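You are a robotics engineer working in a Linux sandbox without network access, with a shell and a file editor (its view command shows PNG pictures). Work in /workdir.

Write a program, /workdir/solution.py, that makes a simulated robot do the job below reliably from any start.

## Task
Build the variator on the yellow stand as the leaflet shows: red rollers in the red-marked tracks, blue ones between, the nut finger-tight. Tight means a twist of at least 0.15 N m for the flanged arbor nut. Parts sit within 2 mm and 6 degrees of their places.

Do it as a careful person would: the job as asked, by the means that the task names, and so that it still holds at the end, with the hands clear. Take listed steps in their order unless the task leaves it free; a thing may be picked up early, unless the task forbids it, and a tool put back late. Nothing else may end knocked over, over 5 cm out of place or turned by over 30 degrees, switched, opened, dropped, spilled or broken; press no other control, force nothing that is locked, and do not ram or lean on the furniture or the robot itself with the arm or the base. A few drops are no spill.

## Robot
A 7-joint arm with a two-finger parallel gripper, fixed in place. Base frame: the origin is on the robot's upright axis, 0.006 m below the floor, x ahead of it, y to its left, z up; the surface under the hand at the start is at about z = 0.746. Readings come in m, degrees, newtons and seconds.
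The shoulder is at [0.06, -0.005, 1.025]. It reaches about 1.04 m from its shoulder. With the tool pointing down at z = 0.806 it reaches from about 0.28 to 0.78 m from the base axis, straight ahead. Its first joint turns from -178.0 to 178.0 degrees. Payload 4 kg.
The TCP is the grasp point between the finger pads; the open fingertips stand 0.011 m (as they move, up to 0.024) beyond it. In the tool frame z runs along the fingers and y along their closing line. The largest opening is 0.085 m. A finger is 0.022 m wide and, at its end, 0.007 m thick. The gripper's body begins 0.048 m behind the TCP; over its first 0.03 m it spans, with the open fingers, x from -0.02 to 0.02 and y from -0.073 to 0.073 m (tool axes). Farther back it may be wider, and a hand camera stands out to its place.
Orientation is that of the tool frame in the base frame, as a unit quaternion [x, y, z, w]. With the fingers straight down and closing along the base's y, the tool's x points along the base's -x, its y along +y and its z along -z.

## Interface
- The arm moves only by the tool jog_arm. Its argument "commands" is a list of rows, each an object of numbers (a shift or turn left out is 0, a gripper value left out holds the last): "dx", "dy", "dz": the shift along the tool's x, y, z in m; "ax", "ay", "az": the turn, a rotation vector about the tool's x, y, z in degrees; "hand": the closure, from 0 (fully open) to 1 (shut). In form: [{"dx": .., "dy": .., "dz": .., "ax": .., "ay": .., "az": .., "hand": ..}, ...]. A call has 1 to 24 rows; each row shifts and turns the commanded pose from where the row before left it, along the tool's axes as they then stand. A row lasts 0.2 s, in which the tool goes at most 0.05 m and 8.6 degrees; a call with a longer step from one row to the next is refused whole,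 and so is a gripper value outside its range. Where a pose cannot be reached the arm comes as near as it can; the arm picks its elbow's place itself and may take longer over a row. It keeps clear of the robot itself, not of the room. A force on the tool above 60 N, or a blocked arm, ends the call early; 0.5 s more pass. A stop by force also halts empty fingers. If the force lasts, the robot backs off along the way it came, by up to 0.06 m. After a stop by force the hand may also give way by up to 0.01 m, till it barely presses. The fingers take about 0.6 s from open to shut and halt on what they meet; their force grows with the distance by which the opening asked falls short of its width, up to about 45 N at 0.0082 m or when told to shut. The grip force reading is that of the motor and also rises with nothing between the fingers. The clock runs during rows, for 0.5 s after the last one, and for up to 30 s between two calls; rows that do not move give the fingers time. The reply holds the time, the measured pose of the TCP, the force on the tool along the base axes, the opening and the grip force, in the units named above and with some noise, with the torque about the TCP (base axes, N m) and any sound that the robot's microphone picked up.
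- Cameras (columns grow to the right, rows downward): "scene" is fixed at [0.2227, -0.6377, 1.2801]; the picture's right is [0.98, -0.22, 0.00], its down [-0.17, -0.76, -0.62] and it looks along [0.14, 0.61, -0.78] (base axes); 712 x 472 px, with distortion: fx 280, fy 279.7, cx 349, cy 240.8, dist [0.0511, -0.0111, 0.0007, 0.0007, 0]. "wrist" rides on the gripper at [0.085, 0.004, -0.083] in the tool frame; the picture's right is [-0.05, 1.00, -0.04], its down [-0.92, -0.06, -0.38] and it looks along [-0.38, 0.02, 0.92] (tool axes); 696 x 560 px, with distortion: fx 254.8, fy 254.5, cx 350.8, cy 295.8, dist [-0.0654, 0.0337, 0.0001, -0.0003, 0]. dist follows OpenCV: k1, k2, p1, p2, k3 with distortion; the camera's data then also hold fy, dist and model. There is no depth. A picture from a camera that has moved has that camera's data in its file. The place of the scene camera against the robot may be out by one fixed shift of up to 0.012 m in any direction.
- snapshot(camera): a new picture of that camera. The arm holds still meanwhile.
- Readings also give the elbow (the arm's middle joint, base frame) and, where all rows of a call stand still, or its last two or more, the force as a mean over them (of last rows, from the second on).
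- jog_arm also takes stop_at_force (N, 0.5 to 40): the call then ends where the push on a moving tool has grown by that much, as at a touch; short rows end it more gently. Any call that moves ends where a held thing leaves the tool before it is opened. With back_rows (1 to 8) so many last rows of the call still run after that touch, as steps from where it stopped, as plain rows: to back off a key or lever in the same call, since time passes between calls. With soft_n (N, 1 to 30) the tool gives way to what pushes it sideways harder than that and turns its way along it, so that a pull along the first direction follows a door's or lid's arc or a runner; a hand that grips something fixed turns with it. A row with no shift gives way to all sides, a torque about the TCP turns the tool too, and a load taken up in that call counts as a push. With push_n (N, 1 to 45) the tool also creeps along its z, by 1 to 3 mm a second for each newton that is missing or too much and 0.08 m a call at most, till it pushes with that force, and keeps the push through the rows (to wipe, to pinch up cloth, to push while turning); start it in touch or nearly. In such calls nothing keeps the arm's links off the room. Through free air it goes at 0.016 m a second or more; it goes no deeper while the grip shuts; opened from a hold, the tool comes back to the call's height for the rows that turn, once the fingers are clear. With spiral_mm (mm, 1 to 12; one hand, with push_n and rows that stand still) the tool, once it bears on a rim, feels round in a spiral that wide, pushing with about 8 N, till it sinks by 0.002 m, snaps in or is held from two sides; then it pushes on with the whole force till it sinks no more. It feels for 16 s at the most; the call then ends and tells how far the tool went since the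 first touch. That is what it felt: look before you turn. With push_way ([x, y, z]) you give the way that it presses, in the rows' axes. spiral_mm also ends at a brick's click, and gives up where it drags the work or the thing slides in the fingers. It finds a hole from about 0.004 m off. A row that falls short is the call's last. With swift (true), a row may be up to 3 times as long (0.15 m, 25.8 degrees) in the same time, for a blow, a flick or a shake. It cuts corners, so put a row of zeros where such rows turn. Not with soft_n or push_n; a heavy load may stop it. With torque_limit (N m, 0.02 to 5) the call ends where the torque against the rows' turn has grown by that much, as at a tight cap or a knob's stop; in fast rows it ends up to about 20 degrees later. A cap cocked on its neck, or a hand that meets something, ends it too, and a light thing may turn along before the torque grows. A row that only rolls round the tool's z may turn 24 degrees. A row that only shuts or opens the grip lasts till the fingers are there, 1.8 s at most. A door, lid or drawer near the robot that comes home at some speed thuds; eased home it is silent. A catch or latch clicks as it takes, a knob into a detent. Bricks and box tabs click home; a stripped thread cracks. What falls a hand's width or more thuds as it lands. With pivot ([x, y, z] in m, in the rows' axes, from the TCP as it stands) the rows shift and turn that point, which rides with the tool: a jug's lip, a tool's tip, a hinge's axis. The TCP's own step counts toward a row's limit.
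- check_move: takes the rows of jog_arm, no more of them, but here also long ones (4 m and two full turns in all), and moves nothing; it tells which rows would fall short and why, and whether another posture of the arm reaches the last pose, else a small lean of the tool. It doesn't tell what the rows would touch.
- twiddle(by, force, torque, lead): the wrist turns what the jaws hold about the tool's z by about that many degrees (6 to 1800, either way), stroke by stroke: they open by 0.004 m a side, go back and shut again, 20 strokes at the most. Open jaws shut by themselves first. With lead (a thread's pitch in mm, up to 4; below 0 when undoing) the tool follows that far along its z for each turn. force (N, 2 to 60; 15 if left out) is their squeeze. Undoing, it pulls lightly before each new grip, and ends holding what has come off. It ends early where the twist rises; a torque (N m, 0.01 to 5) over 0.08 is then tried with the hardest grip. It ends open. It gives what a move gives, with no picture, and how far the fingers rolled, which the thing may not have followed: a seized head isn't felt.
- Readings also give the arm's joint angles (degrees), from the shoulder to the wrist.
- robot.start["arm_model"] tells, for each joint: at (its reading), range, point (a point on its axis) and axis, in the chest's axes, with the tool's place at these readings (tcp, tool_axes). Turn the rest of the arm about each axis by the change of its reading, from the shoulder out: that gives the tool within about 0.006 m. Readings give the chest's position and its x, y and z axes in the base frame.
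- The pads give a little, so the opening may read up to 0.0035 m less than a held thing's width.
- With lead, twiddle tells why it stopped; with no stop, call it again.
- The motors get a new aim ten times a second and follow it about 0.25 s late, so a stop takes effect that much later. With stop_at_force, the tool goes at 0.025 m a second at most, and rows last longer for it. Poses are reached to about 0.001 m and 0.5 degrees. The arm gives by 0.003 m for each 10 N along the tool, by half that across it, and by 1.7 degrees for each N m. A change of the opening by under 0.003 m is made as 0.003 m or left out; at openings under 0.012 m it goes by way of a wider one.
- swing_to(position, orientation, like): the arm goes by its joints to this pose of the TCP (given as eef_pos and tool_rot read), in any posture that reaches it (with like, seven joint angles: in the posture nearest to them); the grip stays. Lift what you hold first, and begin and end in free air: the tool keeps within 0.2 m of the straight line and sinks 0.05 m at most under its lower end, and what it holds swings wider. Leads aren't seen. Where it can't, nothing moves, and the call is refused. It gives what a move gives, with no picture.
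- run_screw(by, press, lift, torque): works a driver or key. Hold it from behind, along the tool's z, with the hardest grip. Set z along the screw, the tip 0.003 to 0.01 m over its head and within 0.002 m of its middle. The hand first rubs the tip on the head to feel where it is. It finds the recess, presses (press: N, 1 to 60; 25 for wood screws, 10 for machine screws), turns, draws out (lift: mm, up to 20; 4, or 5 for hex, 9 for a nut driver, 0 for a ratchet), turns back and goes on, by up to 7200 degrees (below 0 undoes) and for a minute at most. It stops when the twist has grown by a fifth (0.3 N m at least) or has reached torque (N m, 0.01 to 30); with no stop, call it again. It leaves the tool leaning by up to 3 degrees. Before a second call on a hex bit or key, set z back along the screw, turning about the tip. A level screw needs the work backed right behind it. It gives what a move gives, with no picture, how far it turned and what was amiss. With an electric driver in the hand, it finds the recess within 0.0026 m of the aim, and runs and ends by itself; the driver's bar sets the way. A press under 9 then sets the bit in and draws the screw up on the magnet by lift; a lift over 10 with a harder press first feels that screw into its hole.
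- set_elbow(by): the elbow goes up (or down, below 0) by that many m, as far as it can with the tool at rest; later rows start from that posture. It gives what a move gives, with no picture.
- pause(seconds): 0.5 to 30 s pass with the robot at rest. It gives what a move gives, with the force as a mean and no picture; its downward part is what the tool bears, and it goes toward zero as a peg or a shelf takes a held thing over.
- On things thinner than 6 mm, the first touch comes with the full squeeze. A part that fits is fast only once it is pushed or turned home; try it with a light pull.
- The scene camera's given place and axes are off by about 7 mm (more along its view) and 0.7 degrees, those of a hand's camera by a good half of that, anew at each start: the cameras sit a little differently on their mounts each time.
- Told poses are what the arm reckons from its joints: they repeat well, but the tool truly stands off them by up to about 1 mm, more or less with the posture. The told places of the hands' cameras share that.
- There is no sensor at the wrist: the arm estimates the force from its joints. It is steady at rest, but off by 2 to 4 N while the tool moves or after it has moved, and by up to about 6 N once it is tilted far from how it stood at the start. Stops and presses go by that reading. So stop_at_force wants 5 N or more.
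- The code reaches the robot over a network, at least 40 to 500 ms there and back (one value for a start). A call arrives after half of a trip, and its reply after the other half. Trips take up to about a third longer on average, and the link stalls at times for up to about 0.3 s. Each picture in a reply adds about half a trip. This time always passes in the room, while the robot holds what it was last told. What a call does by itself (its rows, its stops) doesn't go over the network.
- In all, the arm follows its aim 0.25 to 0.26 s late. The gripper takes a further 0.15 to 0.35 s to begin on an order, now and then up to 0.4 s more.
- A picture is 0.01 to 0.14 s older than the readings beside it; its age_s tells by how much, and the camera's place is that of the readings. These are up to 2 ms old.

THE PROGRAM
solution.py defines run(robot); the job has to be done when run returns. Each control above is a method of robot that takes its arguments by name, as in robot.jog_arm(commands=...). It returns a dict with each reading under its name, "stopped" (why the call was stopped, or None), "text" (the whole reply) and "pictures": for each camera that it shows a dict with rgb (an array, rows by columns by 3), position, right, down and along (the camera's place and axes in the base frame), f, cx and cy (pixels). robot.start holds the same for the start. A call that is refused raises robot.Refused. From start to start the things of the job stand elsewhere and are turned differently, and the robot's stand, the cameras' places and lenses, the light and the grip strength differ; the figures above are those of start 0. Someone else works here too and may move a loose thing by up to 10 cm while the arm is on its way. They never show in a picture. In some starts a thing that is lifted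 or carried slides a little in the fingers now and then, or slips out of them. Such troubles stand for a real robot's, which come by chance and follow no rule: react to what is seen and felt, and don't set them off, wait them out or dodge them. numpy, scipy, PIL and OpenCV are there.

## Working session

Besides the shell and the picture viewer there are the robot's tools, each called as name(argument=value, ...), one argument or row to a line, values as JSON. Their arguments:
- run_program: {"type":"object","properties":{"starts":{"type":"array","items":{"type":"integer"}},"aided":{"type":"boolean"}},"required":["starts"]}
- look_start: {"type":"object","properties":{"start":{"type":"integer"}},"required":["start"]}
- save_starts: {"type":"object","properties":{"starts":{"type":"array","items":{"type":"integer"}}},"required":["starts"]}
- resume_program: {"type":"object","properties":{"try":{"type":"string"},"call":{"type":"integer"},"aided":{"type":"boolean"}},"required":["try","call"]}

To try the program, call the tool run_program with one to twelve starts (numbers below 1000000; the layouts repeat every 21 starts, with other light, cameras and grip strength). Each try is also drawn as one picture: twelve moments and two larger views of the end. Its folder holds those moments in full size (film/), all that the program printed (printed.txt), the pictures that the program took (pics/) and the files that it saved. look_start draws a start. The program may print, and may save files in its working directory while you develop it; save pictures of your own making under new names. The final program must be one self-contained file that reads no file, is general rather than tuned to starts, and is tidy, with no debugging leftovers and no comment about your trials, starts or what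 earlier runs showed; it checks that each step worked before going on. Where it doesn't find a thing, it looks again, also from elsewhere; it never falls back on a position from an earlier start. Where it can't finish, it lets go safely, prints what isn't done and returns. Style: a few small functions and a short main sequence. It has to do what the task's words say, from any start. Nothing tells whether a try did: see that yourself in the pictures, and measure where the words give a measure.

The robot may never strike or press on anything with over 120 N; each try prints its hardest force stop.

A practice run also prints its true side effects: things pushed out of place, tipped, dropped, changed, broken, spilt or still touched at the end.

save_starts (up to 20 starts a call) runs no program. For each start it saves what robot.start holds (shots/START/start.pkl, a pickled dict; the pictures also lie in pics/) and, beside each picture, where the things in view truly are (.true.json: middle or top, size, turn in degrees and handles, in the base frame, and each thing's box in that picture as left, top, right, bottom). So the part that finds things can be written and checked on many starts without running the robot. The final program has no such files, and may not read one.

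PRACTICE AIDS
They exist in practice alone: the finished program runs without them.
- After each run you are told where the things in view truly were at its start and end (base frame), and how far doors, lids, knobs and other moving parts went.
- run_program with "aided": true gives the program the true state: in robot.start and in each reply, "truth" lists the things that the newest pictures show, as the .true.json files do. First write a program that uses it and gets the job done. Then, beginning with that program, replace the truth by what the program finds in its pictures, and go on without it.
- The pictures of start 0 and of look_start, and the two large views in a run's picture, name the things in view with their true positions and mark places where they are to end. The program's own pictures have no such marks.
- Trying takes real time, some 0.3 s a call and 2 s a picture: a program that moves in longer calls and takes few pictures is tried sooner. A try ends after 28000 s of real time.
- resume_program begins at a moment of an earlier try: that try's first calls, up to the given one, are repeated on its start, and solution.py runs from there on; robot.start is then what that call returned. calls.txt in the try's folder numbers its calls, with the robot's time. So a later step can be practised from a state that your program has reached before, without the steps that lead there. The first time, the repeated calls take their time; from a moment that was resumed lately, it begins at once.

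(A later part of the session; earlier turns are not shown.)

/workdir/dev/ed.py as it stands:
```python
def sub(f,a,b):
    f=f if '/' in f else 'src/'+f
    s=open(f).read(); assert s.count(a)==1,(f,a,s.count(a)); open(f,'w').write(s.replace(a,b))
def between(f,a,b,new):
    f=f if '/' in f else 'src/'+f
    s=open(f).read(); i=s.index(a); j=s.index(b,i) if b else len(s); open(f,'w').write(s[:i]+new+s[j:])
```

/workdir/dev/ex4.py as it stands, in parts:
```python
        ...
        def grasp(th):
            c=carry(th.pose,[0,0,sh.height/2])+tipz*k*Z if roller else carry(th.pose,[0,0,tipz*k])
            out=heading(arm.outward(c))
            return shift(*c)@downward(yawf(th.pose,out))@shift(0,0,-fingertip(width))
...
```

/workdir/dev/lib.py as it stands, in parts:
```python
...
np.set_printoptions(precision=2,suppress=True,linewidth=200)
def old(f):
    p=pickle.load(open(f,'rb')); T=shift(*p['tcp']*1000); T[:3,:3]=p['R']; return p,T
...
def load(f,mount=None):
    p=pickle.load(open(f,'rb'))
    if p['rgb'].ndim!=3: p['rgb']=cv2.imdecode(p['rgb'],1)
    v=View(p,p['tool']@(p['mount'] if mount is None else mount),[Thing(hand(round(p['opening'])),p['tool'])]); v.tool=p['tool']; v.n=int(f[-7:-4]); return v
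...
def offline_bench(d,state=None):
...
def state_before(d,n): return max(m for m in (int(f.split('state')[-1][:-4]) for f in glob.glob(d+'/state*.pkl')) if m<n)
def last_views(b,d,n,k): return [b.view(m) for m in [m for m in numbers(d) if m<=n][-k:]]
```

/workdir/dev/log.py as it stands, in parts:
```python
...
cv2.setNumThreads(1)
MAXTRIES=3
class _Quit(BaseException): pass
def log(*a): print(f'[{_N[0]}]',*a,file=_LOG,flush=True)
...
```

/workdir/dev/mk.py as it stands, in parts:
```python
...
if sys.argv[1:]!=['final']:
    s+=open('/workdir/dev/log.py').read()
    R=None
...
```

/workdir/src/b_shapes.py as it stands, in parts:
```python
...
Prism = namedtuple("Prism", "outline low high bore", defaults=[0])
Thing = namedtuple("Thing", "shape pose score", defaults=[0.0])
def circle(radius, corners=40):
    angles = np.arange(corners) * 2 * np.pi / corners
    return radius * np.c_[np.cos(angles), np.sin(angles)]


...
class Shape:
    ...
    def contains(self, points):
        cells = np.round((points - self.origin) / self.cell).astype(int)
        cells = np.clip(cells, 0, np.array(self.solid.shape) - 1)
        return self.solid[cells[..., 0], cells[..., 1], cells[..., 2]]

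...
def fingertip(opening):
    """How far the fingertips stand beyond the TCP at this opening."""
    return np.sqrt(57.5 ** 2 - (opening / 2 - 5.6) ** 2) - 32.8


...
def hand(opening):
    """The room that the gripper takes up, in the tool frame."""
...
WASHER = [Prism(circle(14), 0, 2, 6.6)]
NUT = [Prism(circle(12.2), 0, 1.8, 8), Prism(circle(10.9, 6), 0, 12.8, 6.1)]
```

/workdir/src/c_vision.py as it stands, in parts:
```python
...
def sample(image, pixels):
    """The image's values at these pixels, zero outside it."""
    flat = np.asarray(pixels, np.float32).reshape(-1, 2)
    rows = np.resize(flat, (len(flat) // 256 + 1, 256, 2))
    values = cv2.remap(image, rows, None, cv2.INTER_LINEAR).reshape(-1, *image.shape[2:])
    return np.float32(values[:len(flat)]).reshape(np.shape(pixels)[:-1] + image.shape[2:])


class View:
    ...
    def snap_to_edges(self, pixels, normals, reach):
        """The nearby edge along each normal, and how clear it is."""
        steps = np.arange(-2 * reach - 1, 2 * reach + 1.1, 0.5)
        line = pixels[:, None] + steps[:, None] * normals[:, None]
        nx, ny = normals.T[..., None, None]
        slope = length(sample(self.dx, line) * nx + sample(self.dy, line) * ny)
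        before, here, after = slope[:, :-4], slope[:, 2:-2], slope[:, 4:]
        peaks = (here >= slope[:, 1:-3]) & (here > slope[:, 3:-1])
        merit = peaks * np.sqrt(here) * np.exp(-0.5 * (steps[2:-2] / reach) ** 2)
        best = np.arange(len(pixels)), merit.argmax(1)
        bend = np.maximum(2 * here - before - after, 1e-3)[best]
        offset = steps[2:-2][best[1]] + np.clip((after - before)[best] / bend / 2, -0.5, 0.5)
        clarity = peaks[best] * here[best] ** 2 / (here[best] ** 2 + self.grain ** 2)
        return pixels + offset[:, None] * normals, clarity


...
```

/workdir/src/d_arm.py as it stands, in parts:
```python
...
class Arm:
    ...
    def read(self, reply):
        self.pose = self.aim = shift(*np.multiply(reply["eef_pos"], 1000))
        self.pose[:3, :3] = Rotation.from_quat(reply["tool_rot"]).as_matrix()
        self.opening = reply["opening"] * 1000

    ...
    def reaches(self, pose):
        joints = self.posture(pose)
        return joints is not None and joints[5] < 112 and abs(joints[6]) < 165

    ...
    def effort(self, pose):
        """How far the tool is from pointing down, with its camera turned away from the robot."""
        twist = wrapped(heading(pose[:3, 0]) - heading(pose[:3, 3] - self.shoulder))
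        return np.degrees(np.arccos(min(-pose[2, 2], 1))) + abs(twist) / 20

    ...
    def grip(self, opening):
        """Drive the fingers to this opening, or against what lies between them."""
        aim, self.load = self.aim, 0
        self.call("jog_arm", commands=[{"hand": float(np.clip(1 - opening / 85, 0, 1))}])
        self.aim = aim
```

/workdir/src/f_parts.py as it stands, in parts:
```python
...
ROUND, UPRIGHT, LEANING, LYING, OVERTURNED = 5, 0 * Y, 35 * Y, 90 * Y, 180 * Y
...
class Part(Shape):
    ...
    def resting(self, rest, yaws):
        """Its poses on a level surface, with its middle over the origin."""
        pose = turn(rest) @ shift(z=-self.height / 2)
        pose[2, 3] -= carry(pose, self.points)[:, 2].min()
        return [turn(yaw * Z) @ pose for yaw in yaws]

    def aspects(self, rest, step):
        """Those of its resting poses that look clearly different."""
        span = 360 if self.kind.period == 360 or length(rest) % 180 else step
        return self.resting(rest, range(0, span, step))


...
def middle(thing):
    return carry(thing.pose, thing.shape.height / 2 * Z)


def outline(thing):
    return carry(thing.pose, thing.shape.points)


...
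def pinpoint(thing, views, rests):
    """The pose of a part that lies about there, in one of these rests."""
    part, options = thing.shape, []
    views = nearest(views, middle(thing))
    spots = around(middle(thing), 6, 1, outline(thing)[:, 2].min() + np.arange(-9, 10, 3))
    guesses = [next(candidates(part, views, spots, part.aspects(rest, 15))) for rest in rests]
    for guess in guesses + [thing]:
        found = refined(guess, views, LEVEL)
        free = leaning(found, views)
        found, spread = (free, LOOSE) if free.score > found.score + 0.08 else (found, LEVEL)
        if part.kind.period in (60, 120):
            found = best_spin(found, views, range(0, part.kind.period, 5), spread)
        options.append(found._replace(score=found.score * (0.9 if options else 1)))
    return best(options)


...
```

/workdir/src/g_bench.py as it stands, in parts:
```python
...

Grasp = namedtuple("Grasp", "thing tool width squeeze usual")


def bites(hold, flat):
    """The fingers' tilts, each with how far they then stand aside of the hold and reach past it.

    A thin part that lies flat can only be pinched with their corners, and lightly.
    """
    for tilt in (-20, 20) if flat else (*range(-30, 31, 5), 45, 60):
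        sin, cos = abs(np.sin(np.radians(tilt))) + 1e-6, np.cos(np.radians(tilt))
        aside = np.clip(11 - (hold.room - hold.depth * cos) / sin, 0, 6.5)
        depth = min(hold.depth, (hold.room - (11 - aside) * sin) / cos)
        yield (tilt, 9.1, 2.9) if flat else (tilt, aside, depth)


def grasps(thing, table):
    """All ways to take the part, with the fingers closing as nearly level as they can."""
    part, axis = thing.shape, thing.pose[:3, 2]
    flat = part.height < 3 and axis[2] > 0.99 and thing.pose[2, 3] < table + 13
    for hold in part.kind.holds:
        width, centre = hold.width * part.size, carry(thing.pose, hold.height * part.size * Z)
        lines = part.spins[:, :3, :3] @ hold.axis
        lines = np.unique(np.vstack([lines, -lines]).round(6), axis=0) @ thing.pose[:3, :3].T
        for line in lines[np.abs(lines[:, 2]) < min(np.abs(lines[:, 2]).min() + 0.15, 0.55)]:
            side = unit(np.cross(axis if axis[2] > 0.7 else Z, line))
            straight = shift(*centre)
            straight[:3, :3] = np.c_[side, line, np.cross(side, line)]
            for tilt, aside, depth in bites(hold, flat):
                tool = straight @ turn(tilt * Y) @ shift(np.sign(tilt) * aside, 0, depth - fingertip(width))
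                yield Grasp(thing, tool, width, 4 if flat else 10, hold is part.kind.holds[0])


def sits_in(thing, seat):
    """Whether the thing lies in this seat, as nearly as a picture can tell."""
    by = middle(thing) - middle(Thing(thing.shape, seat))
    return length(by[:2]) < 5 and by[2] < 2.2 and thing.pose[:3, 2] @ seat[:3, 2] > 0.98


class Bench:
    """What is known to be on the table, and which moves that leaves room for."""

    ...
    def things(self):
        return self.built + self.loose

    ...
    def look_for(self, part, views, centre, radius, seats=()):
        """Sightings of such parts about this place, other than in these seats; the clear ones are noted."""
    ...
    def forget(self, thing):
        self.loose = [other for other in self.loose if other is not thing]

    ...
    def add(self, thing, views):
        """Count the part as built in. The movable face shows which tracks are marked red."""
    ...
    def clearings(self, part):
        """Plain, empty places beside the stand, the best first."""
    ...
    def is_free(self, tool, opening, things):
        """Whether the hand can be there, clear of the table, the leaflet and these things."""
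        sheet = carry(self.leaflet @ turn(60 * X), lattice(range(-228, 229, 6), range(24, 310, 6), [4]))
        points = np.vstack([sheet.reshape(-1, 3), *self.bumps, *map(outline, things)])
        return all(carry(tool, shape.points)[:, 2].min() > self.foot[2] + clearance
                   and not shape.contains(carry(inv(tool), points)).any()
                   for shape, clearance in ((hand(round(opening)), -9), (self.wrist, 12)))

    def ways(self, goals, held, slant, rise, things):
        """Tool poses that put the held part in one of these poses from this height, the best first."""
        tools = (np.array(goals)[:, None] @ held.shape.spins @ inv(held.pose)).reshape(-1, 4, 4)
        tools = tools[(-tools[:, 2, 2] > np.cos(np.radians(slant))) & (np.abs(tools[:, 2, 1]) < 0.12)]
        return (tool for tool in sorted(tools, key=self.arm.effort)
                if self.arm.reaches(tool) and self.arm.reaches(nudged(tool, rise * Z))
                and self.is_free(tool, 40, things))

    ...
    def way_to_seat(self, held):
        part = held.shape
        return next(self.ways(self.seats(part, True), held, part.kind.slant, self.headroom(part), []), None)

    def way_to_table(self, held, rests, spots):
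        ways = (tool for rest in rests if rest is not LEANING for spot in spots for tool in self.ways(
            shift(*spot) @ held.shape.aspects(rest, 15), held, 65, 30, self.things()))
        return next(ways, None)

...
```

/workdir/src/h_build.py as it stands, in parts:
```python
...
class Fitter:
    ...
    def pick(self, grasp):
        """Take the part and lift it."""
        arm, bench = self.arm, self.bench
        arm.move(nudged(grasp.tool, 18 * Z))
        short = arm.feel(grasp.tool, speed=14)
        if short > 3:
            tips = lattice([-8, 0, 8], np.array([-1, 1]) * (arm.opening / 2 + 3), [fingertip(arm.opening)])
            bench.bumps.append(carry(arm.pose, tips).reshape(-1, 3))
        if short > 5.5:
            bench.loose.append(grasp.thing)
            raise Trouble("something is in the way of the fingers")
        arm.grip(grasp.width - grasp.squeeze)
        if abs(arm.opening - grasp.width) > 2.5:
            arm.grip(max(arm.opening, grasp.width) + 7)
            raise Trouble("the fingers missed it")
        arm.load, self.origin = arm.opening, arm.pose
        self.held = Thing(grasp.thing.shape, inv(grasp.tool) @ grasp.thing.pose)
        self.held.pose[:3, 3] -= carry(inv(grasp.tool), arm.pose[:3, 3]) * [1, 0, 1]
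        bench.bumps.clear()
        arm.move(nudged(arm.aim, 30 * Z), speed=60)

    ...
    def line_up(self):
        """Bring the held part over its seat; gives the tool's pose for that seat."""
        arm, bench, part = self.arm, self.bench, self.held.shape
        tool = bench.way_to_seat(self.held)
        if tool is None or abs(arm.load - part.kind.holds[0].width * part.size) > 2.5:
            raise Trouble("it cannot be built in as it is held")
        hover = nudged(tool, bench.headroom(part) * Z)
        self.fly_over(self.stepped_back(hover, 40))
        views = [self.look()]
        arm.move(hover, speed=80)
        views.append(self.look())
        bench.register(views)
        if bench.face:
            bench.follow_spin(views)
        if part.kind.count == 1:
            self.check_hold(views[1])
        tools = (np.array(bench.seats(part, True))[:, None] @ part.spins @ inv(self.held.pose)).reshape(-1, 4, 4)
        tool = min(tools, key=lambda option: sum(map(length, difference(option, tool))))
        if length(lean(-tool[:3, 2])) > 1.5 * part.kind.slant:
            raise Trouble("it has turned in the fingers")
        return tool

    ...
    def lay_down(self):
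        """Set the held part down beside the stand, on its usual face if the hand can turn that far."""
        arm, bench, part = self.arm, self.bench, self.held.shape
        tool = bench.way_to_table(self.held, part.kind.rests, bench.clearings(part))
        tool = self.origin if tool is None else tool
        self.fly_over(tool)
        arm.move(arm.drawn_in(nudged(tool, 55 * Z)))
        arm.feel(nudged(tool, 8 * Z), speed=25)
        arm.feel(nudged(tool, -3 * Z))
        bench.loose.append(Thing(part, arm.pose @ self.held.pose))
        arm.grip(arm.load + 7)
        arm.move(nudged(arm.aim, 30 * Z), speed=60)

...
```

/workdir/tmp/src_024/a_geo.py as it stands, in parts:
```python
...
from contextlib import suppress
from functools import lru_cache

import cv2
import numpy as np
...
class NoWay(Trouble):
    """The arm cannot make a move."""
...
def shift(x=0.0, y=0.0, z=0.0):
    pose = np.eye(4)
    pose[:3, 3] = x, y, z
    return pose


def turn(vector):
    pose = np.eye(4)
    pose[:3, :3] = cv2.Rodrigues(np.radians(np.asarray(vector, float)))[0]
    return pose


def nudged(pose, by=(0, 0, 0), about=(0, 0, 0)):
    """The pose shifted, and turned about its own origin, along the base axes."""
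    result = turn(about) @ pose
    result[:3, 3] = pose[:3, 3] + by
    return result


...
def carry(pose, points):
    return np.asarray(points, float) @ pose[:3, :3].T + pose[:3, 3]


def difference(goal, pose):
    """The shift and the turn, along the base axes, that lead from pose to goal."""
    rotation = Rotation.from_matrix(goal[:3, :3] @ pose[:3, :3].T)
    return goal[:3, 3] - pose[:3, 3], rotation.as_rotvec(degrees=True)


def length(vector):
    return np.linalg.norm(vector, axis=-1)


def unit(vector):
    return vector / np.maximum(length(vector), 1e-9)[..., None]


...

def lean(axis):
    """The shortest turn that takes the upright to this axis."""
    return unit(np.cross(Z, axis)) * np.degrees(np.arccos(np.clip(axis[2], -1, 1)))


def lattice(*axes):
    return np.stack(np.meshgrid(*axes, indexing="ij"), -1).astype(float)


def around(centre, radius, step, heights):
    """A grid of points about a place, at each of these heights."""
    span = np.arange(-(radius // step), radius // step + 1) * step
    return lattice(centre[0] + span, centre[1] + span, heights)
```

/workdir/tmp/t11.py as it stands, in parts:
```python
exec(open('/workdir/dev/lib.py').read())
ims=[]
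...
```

View /workdir/tmp/a.png

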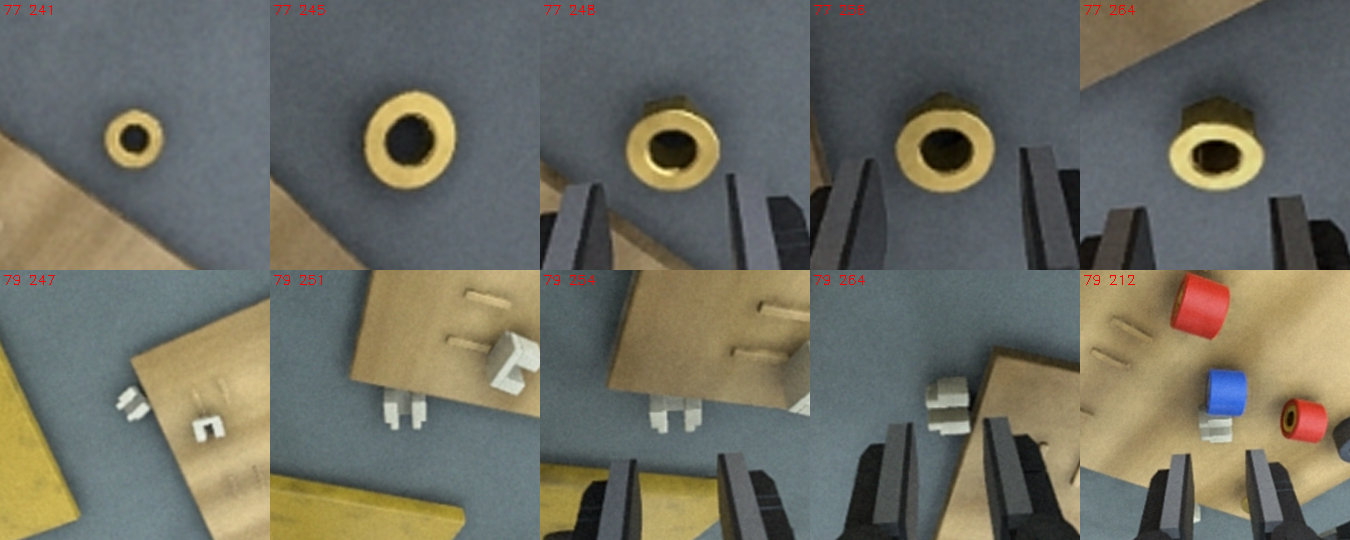

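```bash
cd /workdir && cp -r src tmp/src_031 && python3 - <<'E'
exec(open('dev/ed.py').read())
sub('b_shapes.py','Prism(circle(12.2), 0, 1.8, 8), Prism(circle(10.9, 6), 0, 12.8, 6.1)','Prism(circle(12.2), 0, 1.8, 6.1), Prism(circle(10.9, 6), 1.8, 12.8, 6.1)')
sub('f_parts.py','''    for guess in guesses + [thing]:
''','''    for guess, rest in zip([*guesses, thing], [*rests, LEANING]):
''')
sub('f_parts.py','(0.9 if options else 1)','(0.9 if rest is LEANING else 1)')
between('g_bench.py','Grasp = namedtuple','def sits_in','''Grasp = namedtuple("Grasp", "thing tool width squeeze usual")

# A way to lay a part down: in this rest, into which it falls when let go this far short of it.
Laying = namedtuple("Laying", "cost rest short")


def bites(hold, flat):
    """The fingers' tilts, each with how far they then stand aside of the hold and reach past it.

    A thin part that lies flat can only be pinched with their corners. In a tight place their
    very edges may serve.
    """
    if flat:
        return [(tilt, 9.1, 2.9) for tilt in (-20, 20)]
    tilts = np.r_[-30:31:5, 45]
    sin, cos = np.abs(np.sin(np.radians(tilts))) + 1e-6, np.cos(np.radians(tilts))
    asides = np.clip(11 - (hold.room - hold.depth * cos) / sin, 0, 6.5)
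    depths = np.minimum(hold.depth, (hold.room - (11 - asides) * sin) / cos)
    return [*zip(tilts, asides, depths), *((tilt, VERY_EDGE, hold.depth) for tilt in (-15, -3, 3, 15))]


def grasps(thing, table):
    """All ways to take the part, with the fingers closing as nearly level as they can."""
    part, axis = thing.shape, thing.pose[:3, 2]
    flat = part.height < 3 and axis[2] > 0.99 and thing.pose[2, 3] < table + 13
    right_way_up = abs(length(lean(axis)) - length(part.kind.rests[0])) < 50 and axis[2] > -0.9
    for hold in part.kind.holds:
        width, centre = hold.width * part.size, carry(thing.pose, hold.height * part.size * Z)
        lines = part.spins[:, :3, :3] @ hold.axis
        lines = np.unique(np.vstack([lines, -lines]).round(6), axis=0) @ thing.pose[:3, :3].T
        for line in lines[np.abs(lines[:, 2]) < min(np.abs(lines[:, 2]).min() + 0.15, 0.55)]:
            side = unit(np.cross(axis if axis[2] > 0.7 else Z, line))
            straight = shift(*centre)
            straight[:3, :3] = np.c_[side, line, np.cross(side, line)]
            for tilt, aside, depth in bites(hold, flat):
                tool = straight @ turn(tilt * Y) @ shift(np.sign(tilt) * aside, 0, depth - fingertip(width))
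                usual = right_way_up and hold is part.kind.holds[0] and aside != VERY_EDGE
                yield Grasp(thing, tool, width, 4 if flat else 10, usual)


def layings(kind):
    """The ways to lay such a part down, those that bring it nearest to its usual rest first."""
    return sorted((Laying(50 + abs(length(rest) - length(kind.rests[0])) + short ** 2 / 15, rest, short)
                   for rest in kind.rests if rest is not LEANING for short in (0, -15, 15, -27, 27)),
                  key=lambda laying: laying.cost)


''')
sub('g_bench.py','''Laying = namedtuple("Laying", "cost rest short")
''','''Laying = namedtuple("Laying", "cost rest short")
BUILD_IN, VERY_EDGE = Laying(0, None, 0), 7
''')
sub('g_bench.py','''    right_way_up = abs(length(lean(axis)) - length(part.kind.rests[0])) < 50 and axis[2] > -0.9
''','''    right_way_up = abs(slope(axis) - length(part.kind.rests[0])) < 50
''')
between('a_geo.py','def lean(axis)','def lattice','''def slope(axis):
    """The angle between this axis and the upright."""
    return np.degrees(np.arccos(np.clip(axis[..., 2], -1, 1)))


''')
sub('c_vision.py','''        slope = length(sample(self.dx, line) * nx + sample(self.dy, line) * ny)
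        before, here, after = slope[:, :-4], slope[:, 2:-2], slope[:, 4:]
        peaks = (here >= slope[:, 1:-3]) & (here > slope[:, 3:-1])
''','''        change = length(sample(self.dx, line) * nx + sample(self.dy, line) * ny)
        before, here, after = change[:, :-4], change[:, 2:-2], change[:, 4:]
        peaks = (here >= change[:, 1:-3]) & (here > change[:, 3:-1])
''')
sub('h_build.py','length(lean(-tool[:3, 2]))','slope(-tool[:3, 2])')
sub('d_arm.py','np.degrees(np.arccos(min(-pose[2, 2], 1)))','slope(-pose[:3, 2])')
sub('g_bench.py','(-tools[:, 2, 2] > np.cos(np.radians(slant)))','(slope(-tools[:, :3, 2]) < slant)')
LEAN='''def lean(axis): return unit(np.cross(Z, axis)+1e-8*X) * np.degrees(np.arccos(np.clip(axis[2], -1, 1)))\n'''
sub('dev/log.py','MAXTRIES=3\n','MAXTRIES=3\n'+LEAN)
sub('dev/lib.py','def old(f):',LEAN+'def old(f):')
sub('g_bench.py','sheet.reshape(-1, 3), *self.bumps, *map','sheet.reshape(-1, 3), *map')
between('g_bench.py','    def way_to_table',None,'''    def way_to_table(self, held, laying, spots):
        held = Thing(held.shape, nudged(held.pose, about=laying.short * Y))
        poses = held.shape.aspects(laying.rest, 15)
        ways = (self.ways(shift(*spot) @ poses, held, 52, 30, self.things()) for spot in spots)
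        return next(chain.from_iterable(ways), None)

    def can_take(self, grasp, neighbours):
        """Whether the hand can come to the part and close on it, clear of these other things."""
        others = [thing for thing in neighbours if thing is not grasp.thing]
        return (self.arm.reaches(grasp.tool) and self.arm.reaches(nudged(grasp.tool, 30 * Z))
                and self.is_free(grasp.tool, grasp.width + 4, [grasp.thing])
                and all(self.is_free(grasp.tool, grasp.width + play, others) for play in (7, -2)))

    def serves(self, grasp, laying, spots):
        """Whether a part so taken can be built in, or laid down in this way."""
        held = Thing(grasp.thing.shape, inv(grasp.tool) @ grasp.thing.pose)
        if laying is BUILD_IN:
            return grasp.usual and self.way_to_seat(held) is not None
        return self.way_to_table(held, laying, spots) is not None

    def choose_grasp(self, things, like=None):
        """The best grasp to build in one of these like parts or, failing that, to lay it down better."""
        def cost(grasp):
            change = 0 if like is None else length(difference(grasp.tool, like.tool)[1])
            bumps = carry(inv(grasp.tool), np.reshape(self.bumps, (-1, 3)))
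            return self.arm.effort(grasp.tool) + change / 10 + 15 * hand(round(grasp.width + 7)).contains(bumps).sum()

        part, spots = things[0].shape, self.clearings(things[0].shape)
        options = [grasp for thing in things for grasp in grasps(thing, self.foot[2])]
        aims = [BUILD_IN, *layings(part.kind)]
        costs = np.add.outer([cost(grasp) for grasp in options], [aim.cost for aim in aims])
        for neighbours in (self.things(), []):
            can_take = lru_cache(None)(lambda number: self.can_take(options[number], neighbours))
            for number, aim in zip(*np.unravel_index(costs.argsort(None), costs.shape)):
                if can_take(number) and self.serves(options[number], aims[aim], spots):
                    return options[number]
        raise NoWay("there is no way to take it")
''')
sub('a_geo.py','from functools import lru_cache\n','from functools import lru_cache\nfrom itertools import chain\n')
sub('h_build.py','''        tool = bench.way_to_table(self.held, part.kind.rests, bench.clearings(part))
        tool = self.origin if tool is None else tool
''','''        spots = bench.clearings(part)
        tools = (bench.way_to_table(self.held, laying, spots) for laying in layings(part.kind))
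        tool = next((tool for tool in tools if tool is not None), self.origin)
''')
sub('h_build.py','if short > 5.5:','if short > 6.5:')
sub('h_build.py','arm.grip(grasp.width - grasp.squeeze)','arm.grip(grasp.width - (4 if grasp.shallow or short > 5 else 10))')
sub('g_bench.py','width squeeze usual','width shallow usual')
sub('g_bench.py','4 if flat else 10, usual','flat, usual')
E
grep -n "lean(" src/*.py
cat > tmp/t13.py <<'E'
exec(open('/workdir/dev/lib.py').read())
d='runs/031_start77'; b=offline_bench(d,state_before(d,248)); p=b.sh['nut']
for n,k in ((241,3),(248,2),(256,2),(264,2),(307,2)):
    V=last_views(b,d,n,k)
    print(n,[(round(float(t.score),2),int(slope(t.pose[:3,2]))) for t in (pinpoint(Thing(p,shift(24,-717,b.foot[2]+9)),V,[r]) for r in p.kind.rests)])
S=b.look_for(p,last_views(b,d,241,3),np.r_[30,-700,b.foot[2]],100); print([(round(float(t.score),2),int(slope(t.pose[:3,2]))) for t in S if t.score>.4])
for d,n,name,tr in pickle.load(open('tmp/gset.pkl','rb')):
    if name!='nut': continue
    b=offline_bench(d,state_before(d,n)); p=b.sh['nut']; V=last_views(b,d,n,2); c=np.array(tr['centre'])*1000
    spots=around(c,4,1,c[2]-6+np.arange(-9,10,3))
    print(d,n,round(pinpoint(Thing(p,shift(*c-6*Z)),b.views,[UPRIGHT]).score,2),[(round(float(t.score),2),int(slope(t.pose[:3,2]))) for t in (pinpoint(Thing(p,shift(*c-6*Z)@p.resting(r,[0])[0]),V,[r]) for r in (UPRIGHT,OVERTURNED))])
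E
python3 tmp/t13.py
```

```text
241 [(1.16, 0), (1.1, 11), (1.04, 0), (1.4, 179)]
248 [(1.08, 14), (0.98, 22), (0.95, 13), (1.31, 179)]
256 [(1.03, 14), (0.96, 28), (0.95, 14), (1.24, 179)]
264 [(0.96, 21), (0.86, 21), (0.57, 102), (1.23, 179)]
307 [(0.61, 0), (0.75, 34), (0.68, 102), (1.19, 179)]
[(1.16, 0)]
runs/023_start3 563 0.99 [(1.27, 0), (1.05, 179)]
runs/023_start3 582 -0.0 [(1.06, 0), (0.79, 179)]
runs/024_start4 600 0.93 [(1.17, 0), (0.93, 179)]
runs/027_start69 584 0.73 [(1.07, 0), (0.81, 179)]
runs/028_start68 998 0.39 [(0.95, 0), (0.9, 165)]
runs/028_start68 1019 -0.03 [(1.04, 0), (0.91, 163)]
runs/031_start76 312 0.91 [(1.19, 0), (0.81, 179)]
runs/031_start76 335 -0.22 [(1.2, 0), (0.9, 179)]
runs/031_start76 358 -0.15 [(1.21, 0), (0.87, 179)]
runs/031_start78 423 0.82 [(0.88, 0), (0.78, 179)]
runs/031_start78 446 -0.04 [(0.98, 0), (0.75, 179)]
```

```bash
cd /workdir && cat > tmp/t14.py <<'E'
exec(open('/workdir/dev/lib.py').read())
rng=np.random.default_rng(int(sys.argv[1]))
d=sys.argv[2]; b=offline_bench(d,27)
for name in ('slide guide','boss','nut','collar','red roller'):
    p=b.sh[name]; home=[t for t in b.loose if t.shape is p][0]; b.forget(home)
    for rest in p.kind.rests[1:]:
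      for rep in range(2):
        if rest is LEANING: continue
        while True:
            c=np.r_[middle(home)[:2]+rng.uniform(-80,80,2),b.foot[2]]
            if all(length((middle(t)-c)[:2])>t.shape.radius+p.radius+5 for t in b.things()): break
        t=Thing(p,shift(*c)@p.resting(rest,[rng.uniform(0,360)])[0]); row=[]; t0=time.time()
        for i in range(5):
            try: g=b.choose_grasp([t])
            except NoWay: row.append('NOWAY'); break
            held=Thing(p,inv(g.tool)@t.pose); tilt=lambda T:round(np.degrees(np.arcsin(T[2,0])))
            if g.usual and b.way_to_seat(held) is not None: row.append('seat'); break
            sp=b.clearings(p)
            for L in layings(p.kind):
                tool=b.way_to_table(held,L,sp)
                if tool is not None: break
            t=Thing(p,tool@nudged(held.pose,about=L.short*Y))
            tips=carry(tool,[[x,0,fingertip(g.width)] for x in (-11,11)])[:,2].min()
            row.append(f'w{g.width:.0f} {tilt(g.tool)}>{tilt(tool)} s{L.short} gap{outline(Thing(p,tool@held.pose))[:,2].min()-tips:.0f} t{slope(t.pose[:3,2]):.0f} |')
        print(name,rest,f'r{length((c-b.arm.shoulder)[:2]):.0f}',*row,f'{time.time()-t0:.0f}s',flush=True)
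E
python3 tmp/t14.py 0 runs/031_start76
```

```text
Traceback (most recent call last):
  File "/workdir/tmp/t14.py", line 14, in <module>
    try: g=b.choose_grasp([t])
           ~~~~~~~~~~~~~~^^^^^
  File "/workdir/src/g_bench.py", line 257, in choose_grasp
    if can_take(number) and self.serves(options[number], aims[aim], spots):
                            ~~~~~~~~~~~^^^^^^^^^^^^^^^^^^^^^^^^^^^^^^^^^^^
  File "/workdir/src/g_bench.py", line 240, in serves
    return grasp.usual and self.way_to_seat(held) is not None
                           ~~~~~~~~~~~~~~~~^^^^^^
  File "/workdir/src/g_bench.py", line 221, in way_to_seat
    return next(self.ways(self.seats(part, True), held, part.kind.slant, self.headroom(part), []), None)
                          ~~~~~~~~~~^^^^^^^^^^^^
  File "/workdir/src/g_bench.py", line 175, in seats
    face = self.built[self.face]
           ~~~~~~~~~~^^^^^^^^^^^
TypeError: list indices must be integers or slices, not NoneType
```

```bash
cd /workdir && ls && wc -l src/* && cat tmp/t14.py && cat src/g_bench.py
```

```text
dev
pics
runs
shots
solution.py
src
start0
tmp
   90 src/a_geo.py
  146 src/b_shapes.py
  191 src/c_vision.py
  123 src/d_arm.py
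  108 src/e_eye.py
  139 src/f_parts.py
  259 src/g_bench.py
  252 src/h_build.py
 1308 total
exec(open('/workdir/dev/lib.py').read())
rng=np.random.default_rng(int(sys.argv[1]))
d=sys.argv[2]; b=offline_bench(d,27)
for name in ('slide guide','boss','nut','collar','red roller'):
    p=b.sh[name]; home=[t for t in b.loose if t.shape is p][0]; b.forget(home)
    for rest in p.kind.rests[1:]:
      for rep in range(2):
        if rest is LEANING: continue
        while True:
            c=np.r_[middle(home)[:2]+rng.uniform(-80,80,2),b.foot[2]]
            if all(length((middle(t)-c)[:2])>t.shape.radius+p.radius+5 for t in b.things()): break
        t=Thing(p,shift(*c)@p.resting(rest,[rng.uniform(0,360)])[0]); row=[]; t0=time.time()
        for i in range(5):
            try: g=b.choose_grasp([t])
            except NoWay: row.append('NOWAY'); break
            held=Thing(p,inv(g.tool)@t.pose); tilt=lambda T:round(np.degrees(np.arcsin(T[2,0])))
            if g.usual and b.way_to_seat(held) is not None: row.append('seat'); break
            sp=b.clearings(p)
            for L in layings(p.kind):
                tool=b.way_to_table(held,L,sp)
                if tool is not None: break
            t=Thing(p,tool@nudged(held.pose,about=L.short*Y))
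            tips=carry(tool,[[x,0,fingertip(g.width)] for x in (-11,11)])[:,2].min()
            row.append(f'w{g.width:.0f} {tilt(g.tool)}>{tilt(tool)} s{L.short} gap{outline(Thing(p,tool@held.pose))[:,2].min()-tips:.0f} t{slope(t.pose[:3,2]):.0f} |')
        print(name,rest,f'r{length((c-b.arm.shoulder)[:2]):.0f}',*row,f'{time.time()-t0:.0f}s',flush=True)


# ---------------------------------------------------------------- planning

Grasp = namedtuple("Grasp", "thing tool width shallow usual")

# A way to lay a part down: in this rest, into which it falls when let go this far short of it.
Laying = namedtuple("Laying", "cost rest short")
BUILD_IN, VERY_EDGE = Laying(0, None, 0), 7


def bites(hold, flat):
    """The fingers' tilts, each with how far they then stand aside of the hold and reach past it.

    A thin part that lies flat can only be pinched with their corners. In a tight place their
    very edges may serve.
    """
    if flat:
        return [(tilt, 9.1, 2.9) for tilt in (-20, 20)]
    tilts = np.r_[-30:31:5, 45]
    sin, cos = np.abs(np.sin(np.radians(tilts))) + 1e-6, np.cos(np.radians(tilts))
    asides = np.clip(11 - (hold.room - hold.depth * cos) / sin, 0, 6.5)
    depths = np.minimum(hold.depth, (hold.room - (11 - asides) * sin) / cos)
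    return [*zip(tilts, asides, depths), *((tilt, VERY_EDGE, hold.depth) for tilt in (-15, -3, 3, 15))]


def grasps(thing, table):
    """All ways to take the part, with the fingers closing as nearly level as they can."""
    part, axis = thing.shape, thing.pose[:3, 2]
    flat = part.height < 3 and axis[2] > 0.99 and thing.pose[2, 3] < table + 13
    right_way_up = abs(slope(axis) - length(part.kind.rests[0])) < 50
    for hold in part.kind.holds:
        width, centre = hold.width * part.size, carry(thing.pose, hold.height * part.size * Z)
        lines = part.spins[:, :3, :3] @ hold.axis
        lines = np.unique(np.vstack([lines, -lines]).round(6), axis=0) @ thing.pose[:3, :3].T
        for line in lines[np.abs(lines[:, 2]) < min(np.abs(lines[:, 2]).min() + 0.15, 0.55)]:
            side = unit(np.cross(axis if axis[2] > 0.7 else Z, line))
            straight = shift(*centre)
            straight[:3, :3] = np.c_[side, line, np.cross(side, line)]
            for tilt, aside, depth in bites(hold, flat):
                tool = straight @ turn(tilt * Y) @ shift(np.sign(tilt) * aside, 0, depth - fingertip(width))
                usual = right_way_up and hold is part.kind.holds[0] and aside != VERY_EDGE
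                yield Grasp(thing, tool, width, flat, usual)


def layings(kind):
    """The ways to lay such a part down, those that bring it nearest to its usual rest first."""
    return sorted((Laying(50 + abs(length(rest) - length(kind.rests[0])) + short ** 2 / 15, rest, short)
                   for rest in kind.rests if rest is not LEANING for short in (0, -15, 15, -27, 27)),
                  key=lambda laying: laying.cost)


def sits_in(thing, seat):
    """Whether the thing lies in this seat, as nearly as a picture can tell."""
    by = middle(thing) - middle(Thing(thing.shape, seat))
    return length(by[:2]) < 5 and by[2] < 2.2 and thing.pose[:3, 2] @ seat[:3, 2] > 0.98


class Bench:
    """What is known to be on the table, and which moves that leaves room for."""

    def __init__(self, eye):
        self.arm, self.wrist = eye.arm, Shape(WRIST)
        stand, self.views = survey(eye)
        self.foot, self.size = stand.pose[:3, 3], stand.shape.size
        self.leaflet = find_leaflet(self.views, self.foot, self.arm.outward(self.foot))
        self.parts = [Part(kind, self.size) for kind in KINDS]
        self.built, self.loose, self.bumps, self.blanks = [stand], [], [], []
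        self.face = self.red_track = None
        for part in sorted(self.parts, key=lambda part: -part.radius - part.height):
            self.note(self.look_for(part, self.views, self.foot, 560), CREDIBLE)

    def things(self):
        return self.built + self.loose

    def missing(self, part):
        return sum(thing.shape is part for thing in self.things()) < part.kind.count

    def spots(self, centre, radius):
        """Where a part may lie about this place: on the table, a board, a peg or a large thing."""
        table = self.foot[2]
        layers = [around(centre, radius, 2, table + np.array([0, 9, 18]))]
        layers += [around(middle(thing), 60, 2, np.arange(table + 27, outline(thing)[:, 2].max(), 9))
                   for thing in self.built[:1] + self.loose if is_large(thing.shape)]
        spots = np.vstack([layer.reshape(-1, 3) for layer in layers])
        across, behind = (spots @ axis[:3] + axis[3] for axis in inv(self.leaflet)[:2])
        return spots[(np.abs(behind + 170) < 330) & ((np.abs(across) > 215) | (behind < 0))]

    def plausibility(self, thing):
        """A sighting's score, less if it lies on something known or where a close look showed nothing."""
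        score, centre = thing.score, middle(thing)
        for others, axes in ((self.built, 3), (self.loose, 2)):
            for other in others:
                gap = middle(other) - centre
                if length(gap[:axes]) < min(thing.shape.radius, other.shape.radius, 15):
                    return 0
                if length(gap[:2]) < other.shape.radius:
                    score = 0.75 * thing.score
        return score * 0.85 ** sum(length(centre - blank) < 12 for blank in self.blanks)

    def note(self, sightings, least):
        """Take the best of these sightings for the parts that are missing."""
        for thing in sorted(sightings, key=self.plausibility, reverse=True):
            if self.missing(thing.shape) and self.plausibility(thing) > least:
                self.loose.append(thing)

    def look_for(self, part, views, centre, radius, seats=()):
        """Sightings of such parts about this place, other than in these seats; the clear ones are noted."""
        spots, sightings = self.spots(centre, radius), []
        for rest in part.kind.rests:
            if self.missing(part):
                roughs = candidates(part, views, spots, part.aspects(rest, 30), 4 + 2 * part.kind.count)
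                found = [pinpoint(rough, views, [rest]) for rough in roughs]
                sightings += [thing for thing in found if not any(sits_in(thing, seat) for seat in seats)
                              and sum(view.shows(outline(thing), part).mean() for view in views) > 1.2]
                self.note(sightings, CERTAIN)
        return sightings

    def forget(self, thing):
        self.loose = [other for other in self.loose if other is not thing]

    def register(self, views):
        """Bring the poses of the built parts into line with these close views."""
        def moved(by):
            return [Thing(thing.shape, nudged(thing.pose, by)) for thing in self.built]

        def scene(by):
            return [(view, thing) for view in views for thing in moved(by) if is_large(thing.shape)]

        self.built = moved(fit(scene, (1, 1, 1)))

    def follow_spin(self, views):
        """See how far the movable face, with all that is on it, has spun about the arbor."""
        def spun_by(angle, things):
            spin = shift(*self.foot) @ turn(angle * Z) @ shift(*-self.foot)
            return [Thing(thing.shape, spin @ thing.pose) for thing in things]

        upper = self.built[self.face:]
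        marks = [thing for thing in upper if thing.shape.kind.name in ("ramp plate", "slide guide")] or upper[:1]
        angle = max(range(-15, 16), key=lambda by: sum(likeness(mark, views) for mark in spun_by(by, marks)))
        face, *others = spun_by(angle, upper)
        self.built[self.face:] = refined(face, views, (1, 1, 0.5, 0.01, 0.01, 0.5)), *others

    def add(self, thing, views):
        """Count the part as built in. The movable face shows which tracks are marked red."""
        def redness(angle):
            marks = carry(thing.pose, [self.size * carry(turn((angle + third) * Z), [38, 0, 12])
                                       for third in (0, 120, 240)])
            return sum(tone(view.colours(marks))[:, 0].sum() for view in views)

        if thing.shape.kind.prisms is MOVABLE:
            self.face, self.red_track = len(self.built), max((30, 90), key=redness)
        self.built.append(thing)

    def confirm(self, part, views, least):
        """Whether the views show one more such part in its seat; if so, it counts as built in."""
        angles = range(0, part.kind.period if part.kind.name in ("movable face", "nut") else 1, 5)
        for seat in self.seats(part):
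            home = best_spin(Thing(part, seat), views, angles, (2, 2, 0.3, 0.1, 0.1, 3))
            spots = around(seat[:3, 3], 4, 1, seat[2, 3] + np.arange(12))
            free = leaning(*candidates(part, views, spots, [attitude(home.pose)]), views)
            if home.score > least and (sits_in(free, seat) or free.score < home.score + 0.1):
                self.add(home, views)
                return True
        return False

    def seats(self, part, held=False):
        """The vacant poses for the part in the variator; a held roller keeps the fingers off the hub."""
        kind, size = part.kind, self.size
        if kind.count == 1 and kind.prisms is not RAMP:
            pose = self.built[0].pose @ shift(z=kind.seat * size)
            if kind.prisms is MOVABLE:
                pose[:2, 3] = middle(self.built[-1])[:2]
            return [pose]
        face = self.built[self.face]
        pose = face.pose @ shift(z=(kind.seat - face.shape.kind.seat) * size)
        if kind.prisms is RAMP:
            return [pose]
        if kind.prisms is GUIDE:
            ways = [shift(45.4 * size)]
        else:
            track = turn((self.red_track + (0 if kind.name == "red roller" else 60)) * Z)
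            ways = [track @ shift((26.3 + 2.5 * held) * size) @ turn(side * X) @ shift(z=-7 * size) for side in (90, -90)]
        seats = [Thing(part, pose @ turn(third * Z) @ way) for third in (0, 120, 240) for way in ways]
        taken = [middle(thing) for thing in self.built if thing.shape is part]
        return [seat.pose for seat in seats if all(length(middle(seat) - place) > 20 for place in taken)]

    def clearings(self, part):
        """Plain, empty places beside the stand, the best first."""
        def clutter(spot):
            patch = around(spot, part.radius + 14, 2, [spot[2] + 5])
            edges = [length(sample(v.slant, v.pixels(patch))).mean() for v in nearest(self.views, spot)]
            return np.mean(edges) + sum(length(middle(thing) - spot) < thing.shape.radius + part.radius + 35
                                        for thing in self.loose)

        spots = self.foot + np.c_[circle(110 + part.radius, 24), np.zeros(24)]
        return sorted(spots[np.abs(length((spots - self.arm.shoulder)[:, :2]) - 510) < 170], key=clutter)[:3]

    def is_free(self, tool, opening, things):
        """Whether the hand can be there, clear of the table, the leaflet and these things."""
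        sheet = carry(self.leaflet @ turn(60 * X), lattice(range(-228, 229, 6), range(24, 310, 6), [4]))
        points = np.vstack([sheet.reshape(-1, 3), *map(outline, things)])
        return all(carry(tool, shape.points)[:, 2].min() > self.foot[2] + clearance
                   and not shape.contains(carry(inv(tool), points)).any()
                   for shape, clearance in ((hand(round(opening)), -9), (self.wrist, 12)))

    def ways(self, goals, held, slant, rise, things):
        """Tool poses that put the held part in one of these poses from this height, the best first."""
        tools = (np.array(goals)[:, None] @ held.shape.spins @ inv(held.pose)).reshape(-1, 4, 4)
        tools = tools[(slope(-tools[:, :3, 2]) < slant) & (np.abs(tools[:, 2, 1]) < 0.12)]
        return (tool for tool in sorted(tools, key=self.arm.effort)
                if self.arm.reaches(tool) and self.arm.reaches(nudged(tool, rise * Z))
                and self.is_free(tool, 40, things))

    def headroom(self, part):
        """How far over its seat the part is clear of the arbor."""
        return self.built[0].shape.height - part.kind.seat * self.size + (18 if part.kind.prisms is ROLLER else 12)

    def way_to_seat(self, held):
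        part = held.shape
        return next(self.ways(self.seats(part, True), held, part.kind.slant, self.headroom(part), []), None)

    def way_to_table(self, held, laying, spots):
        held = Thing(held.shape, nudged(held.pose, about=laying.short * Y))
        poses = held.shape.aspects(laying.rest, 15)
        ways = (self.ways(shift(*spot) @ poses, held, 52, 30, self.things()) for spot in spots)
        return next(chain.from_iterable(ways), None)

    def can_take(self, grasp, neighbours):
        """Whether the hand can come to the part and close on it, clear of these other things."""
        others = [thing for thing in neighbours if thing is not grasp.thing]
        return (self.arm.reaches(grasp.tool) and self.arm.reaches(nudged(grasp.tool, 30 * Z))
                and self.is_free(grasp.tool, grasp.width + 4, [grasp.thing])
                and all(self.is_free(grasp.tool, grasp.width + play, others) for play in (7, -2)))

    def serves(self, grasp, laying, spots):
        """Whether a part so taken can be built in, or laid down in this way."""
        held = Thing(grasp.thing.shape, inv(grasp.tool) @ grasp.thing.pose)
        if laying is BUILD_IN:
            return grasp.usual and self.way_to_seat(held) is not None
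        return self.way_to_table(held, laying, spots) is not None

    def choose_grasp(self, things, like=None):
        """The best grasp to build in one of these like parts or, failing that, to lay it down better."""
        def cost(grasp):
            change = 0 if like is None else length(difference(grasp.tool, like.tool)[1])
            bumps = carry(inv(grasp.tool), np.reshape(self.bumps, (-1, 3)))
            return self.arm.effort(grasp.tool) + change / 10 + 15 * hand(round(grasp.width + 7)).contains(bumps).sum()

        part, spots = things[0].shape, self.clearings(things[0].shape)
        options = [grasp for thing in things for grasp in grasps(thing, self.foot[2])]
        aims = [BUILD_IN, *layings(part.kind)]
        costs = np.add.outer([cost(grasp) for grasp in options], [aim.cost for aim in aims])
        for neighbours in (self.things(), []):
            can_take = lru_cache(None)(lambda number: self.can_take(options[number], neighbours))
            for number, aim in zip(*np.unravel_index(costs.argsort(None), costs.shape)):
                if can_take(number) and self.serves(options[number], aims[aim], spots):
                    return options[number]
        raise NoWay("there is no way to take it")
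```

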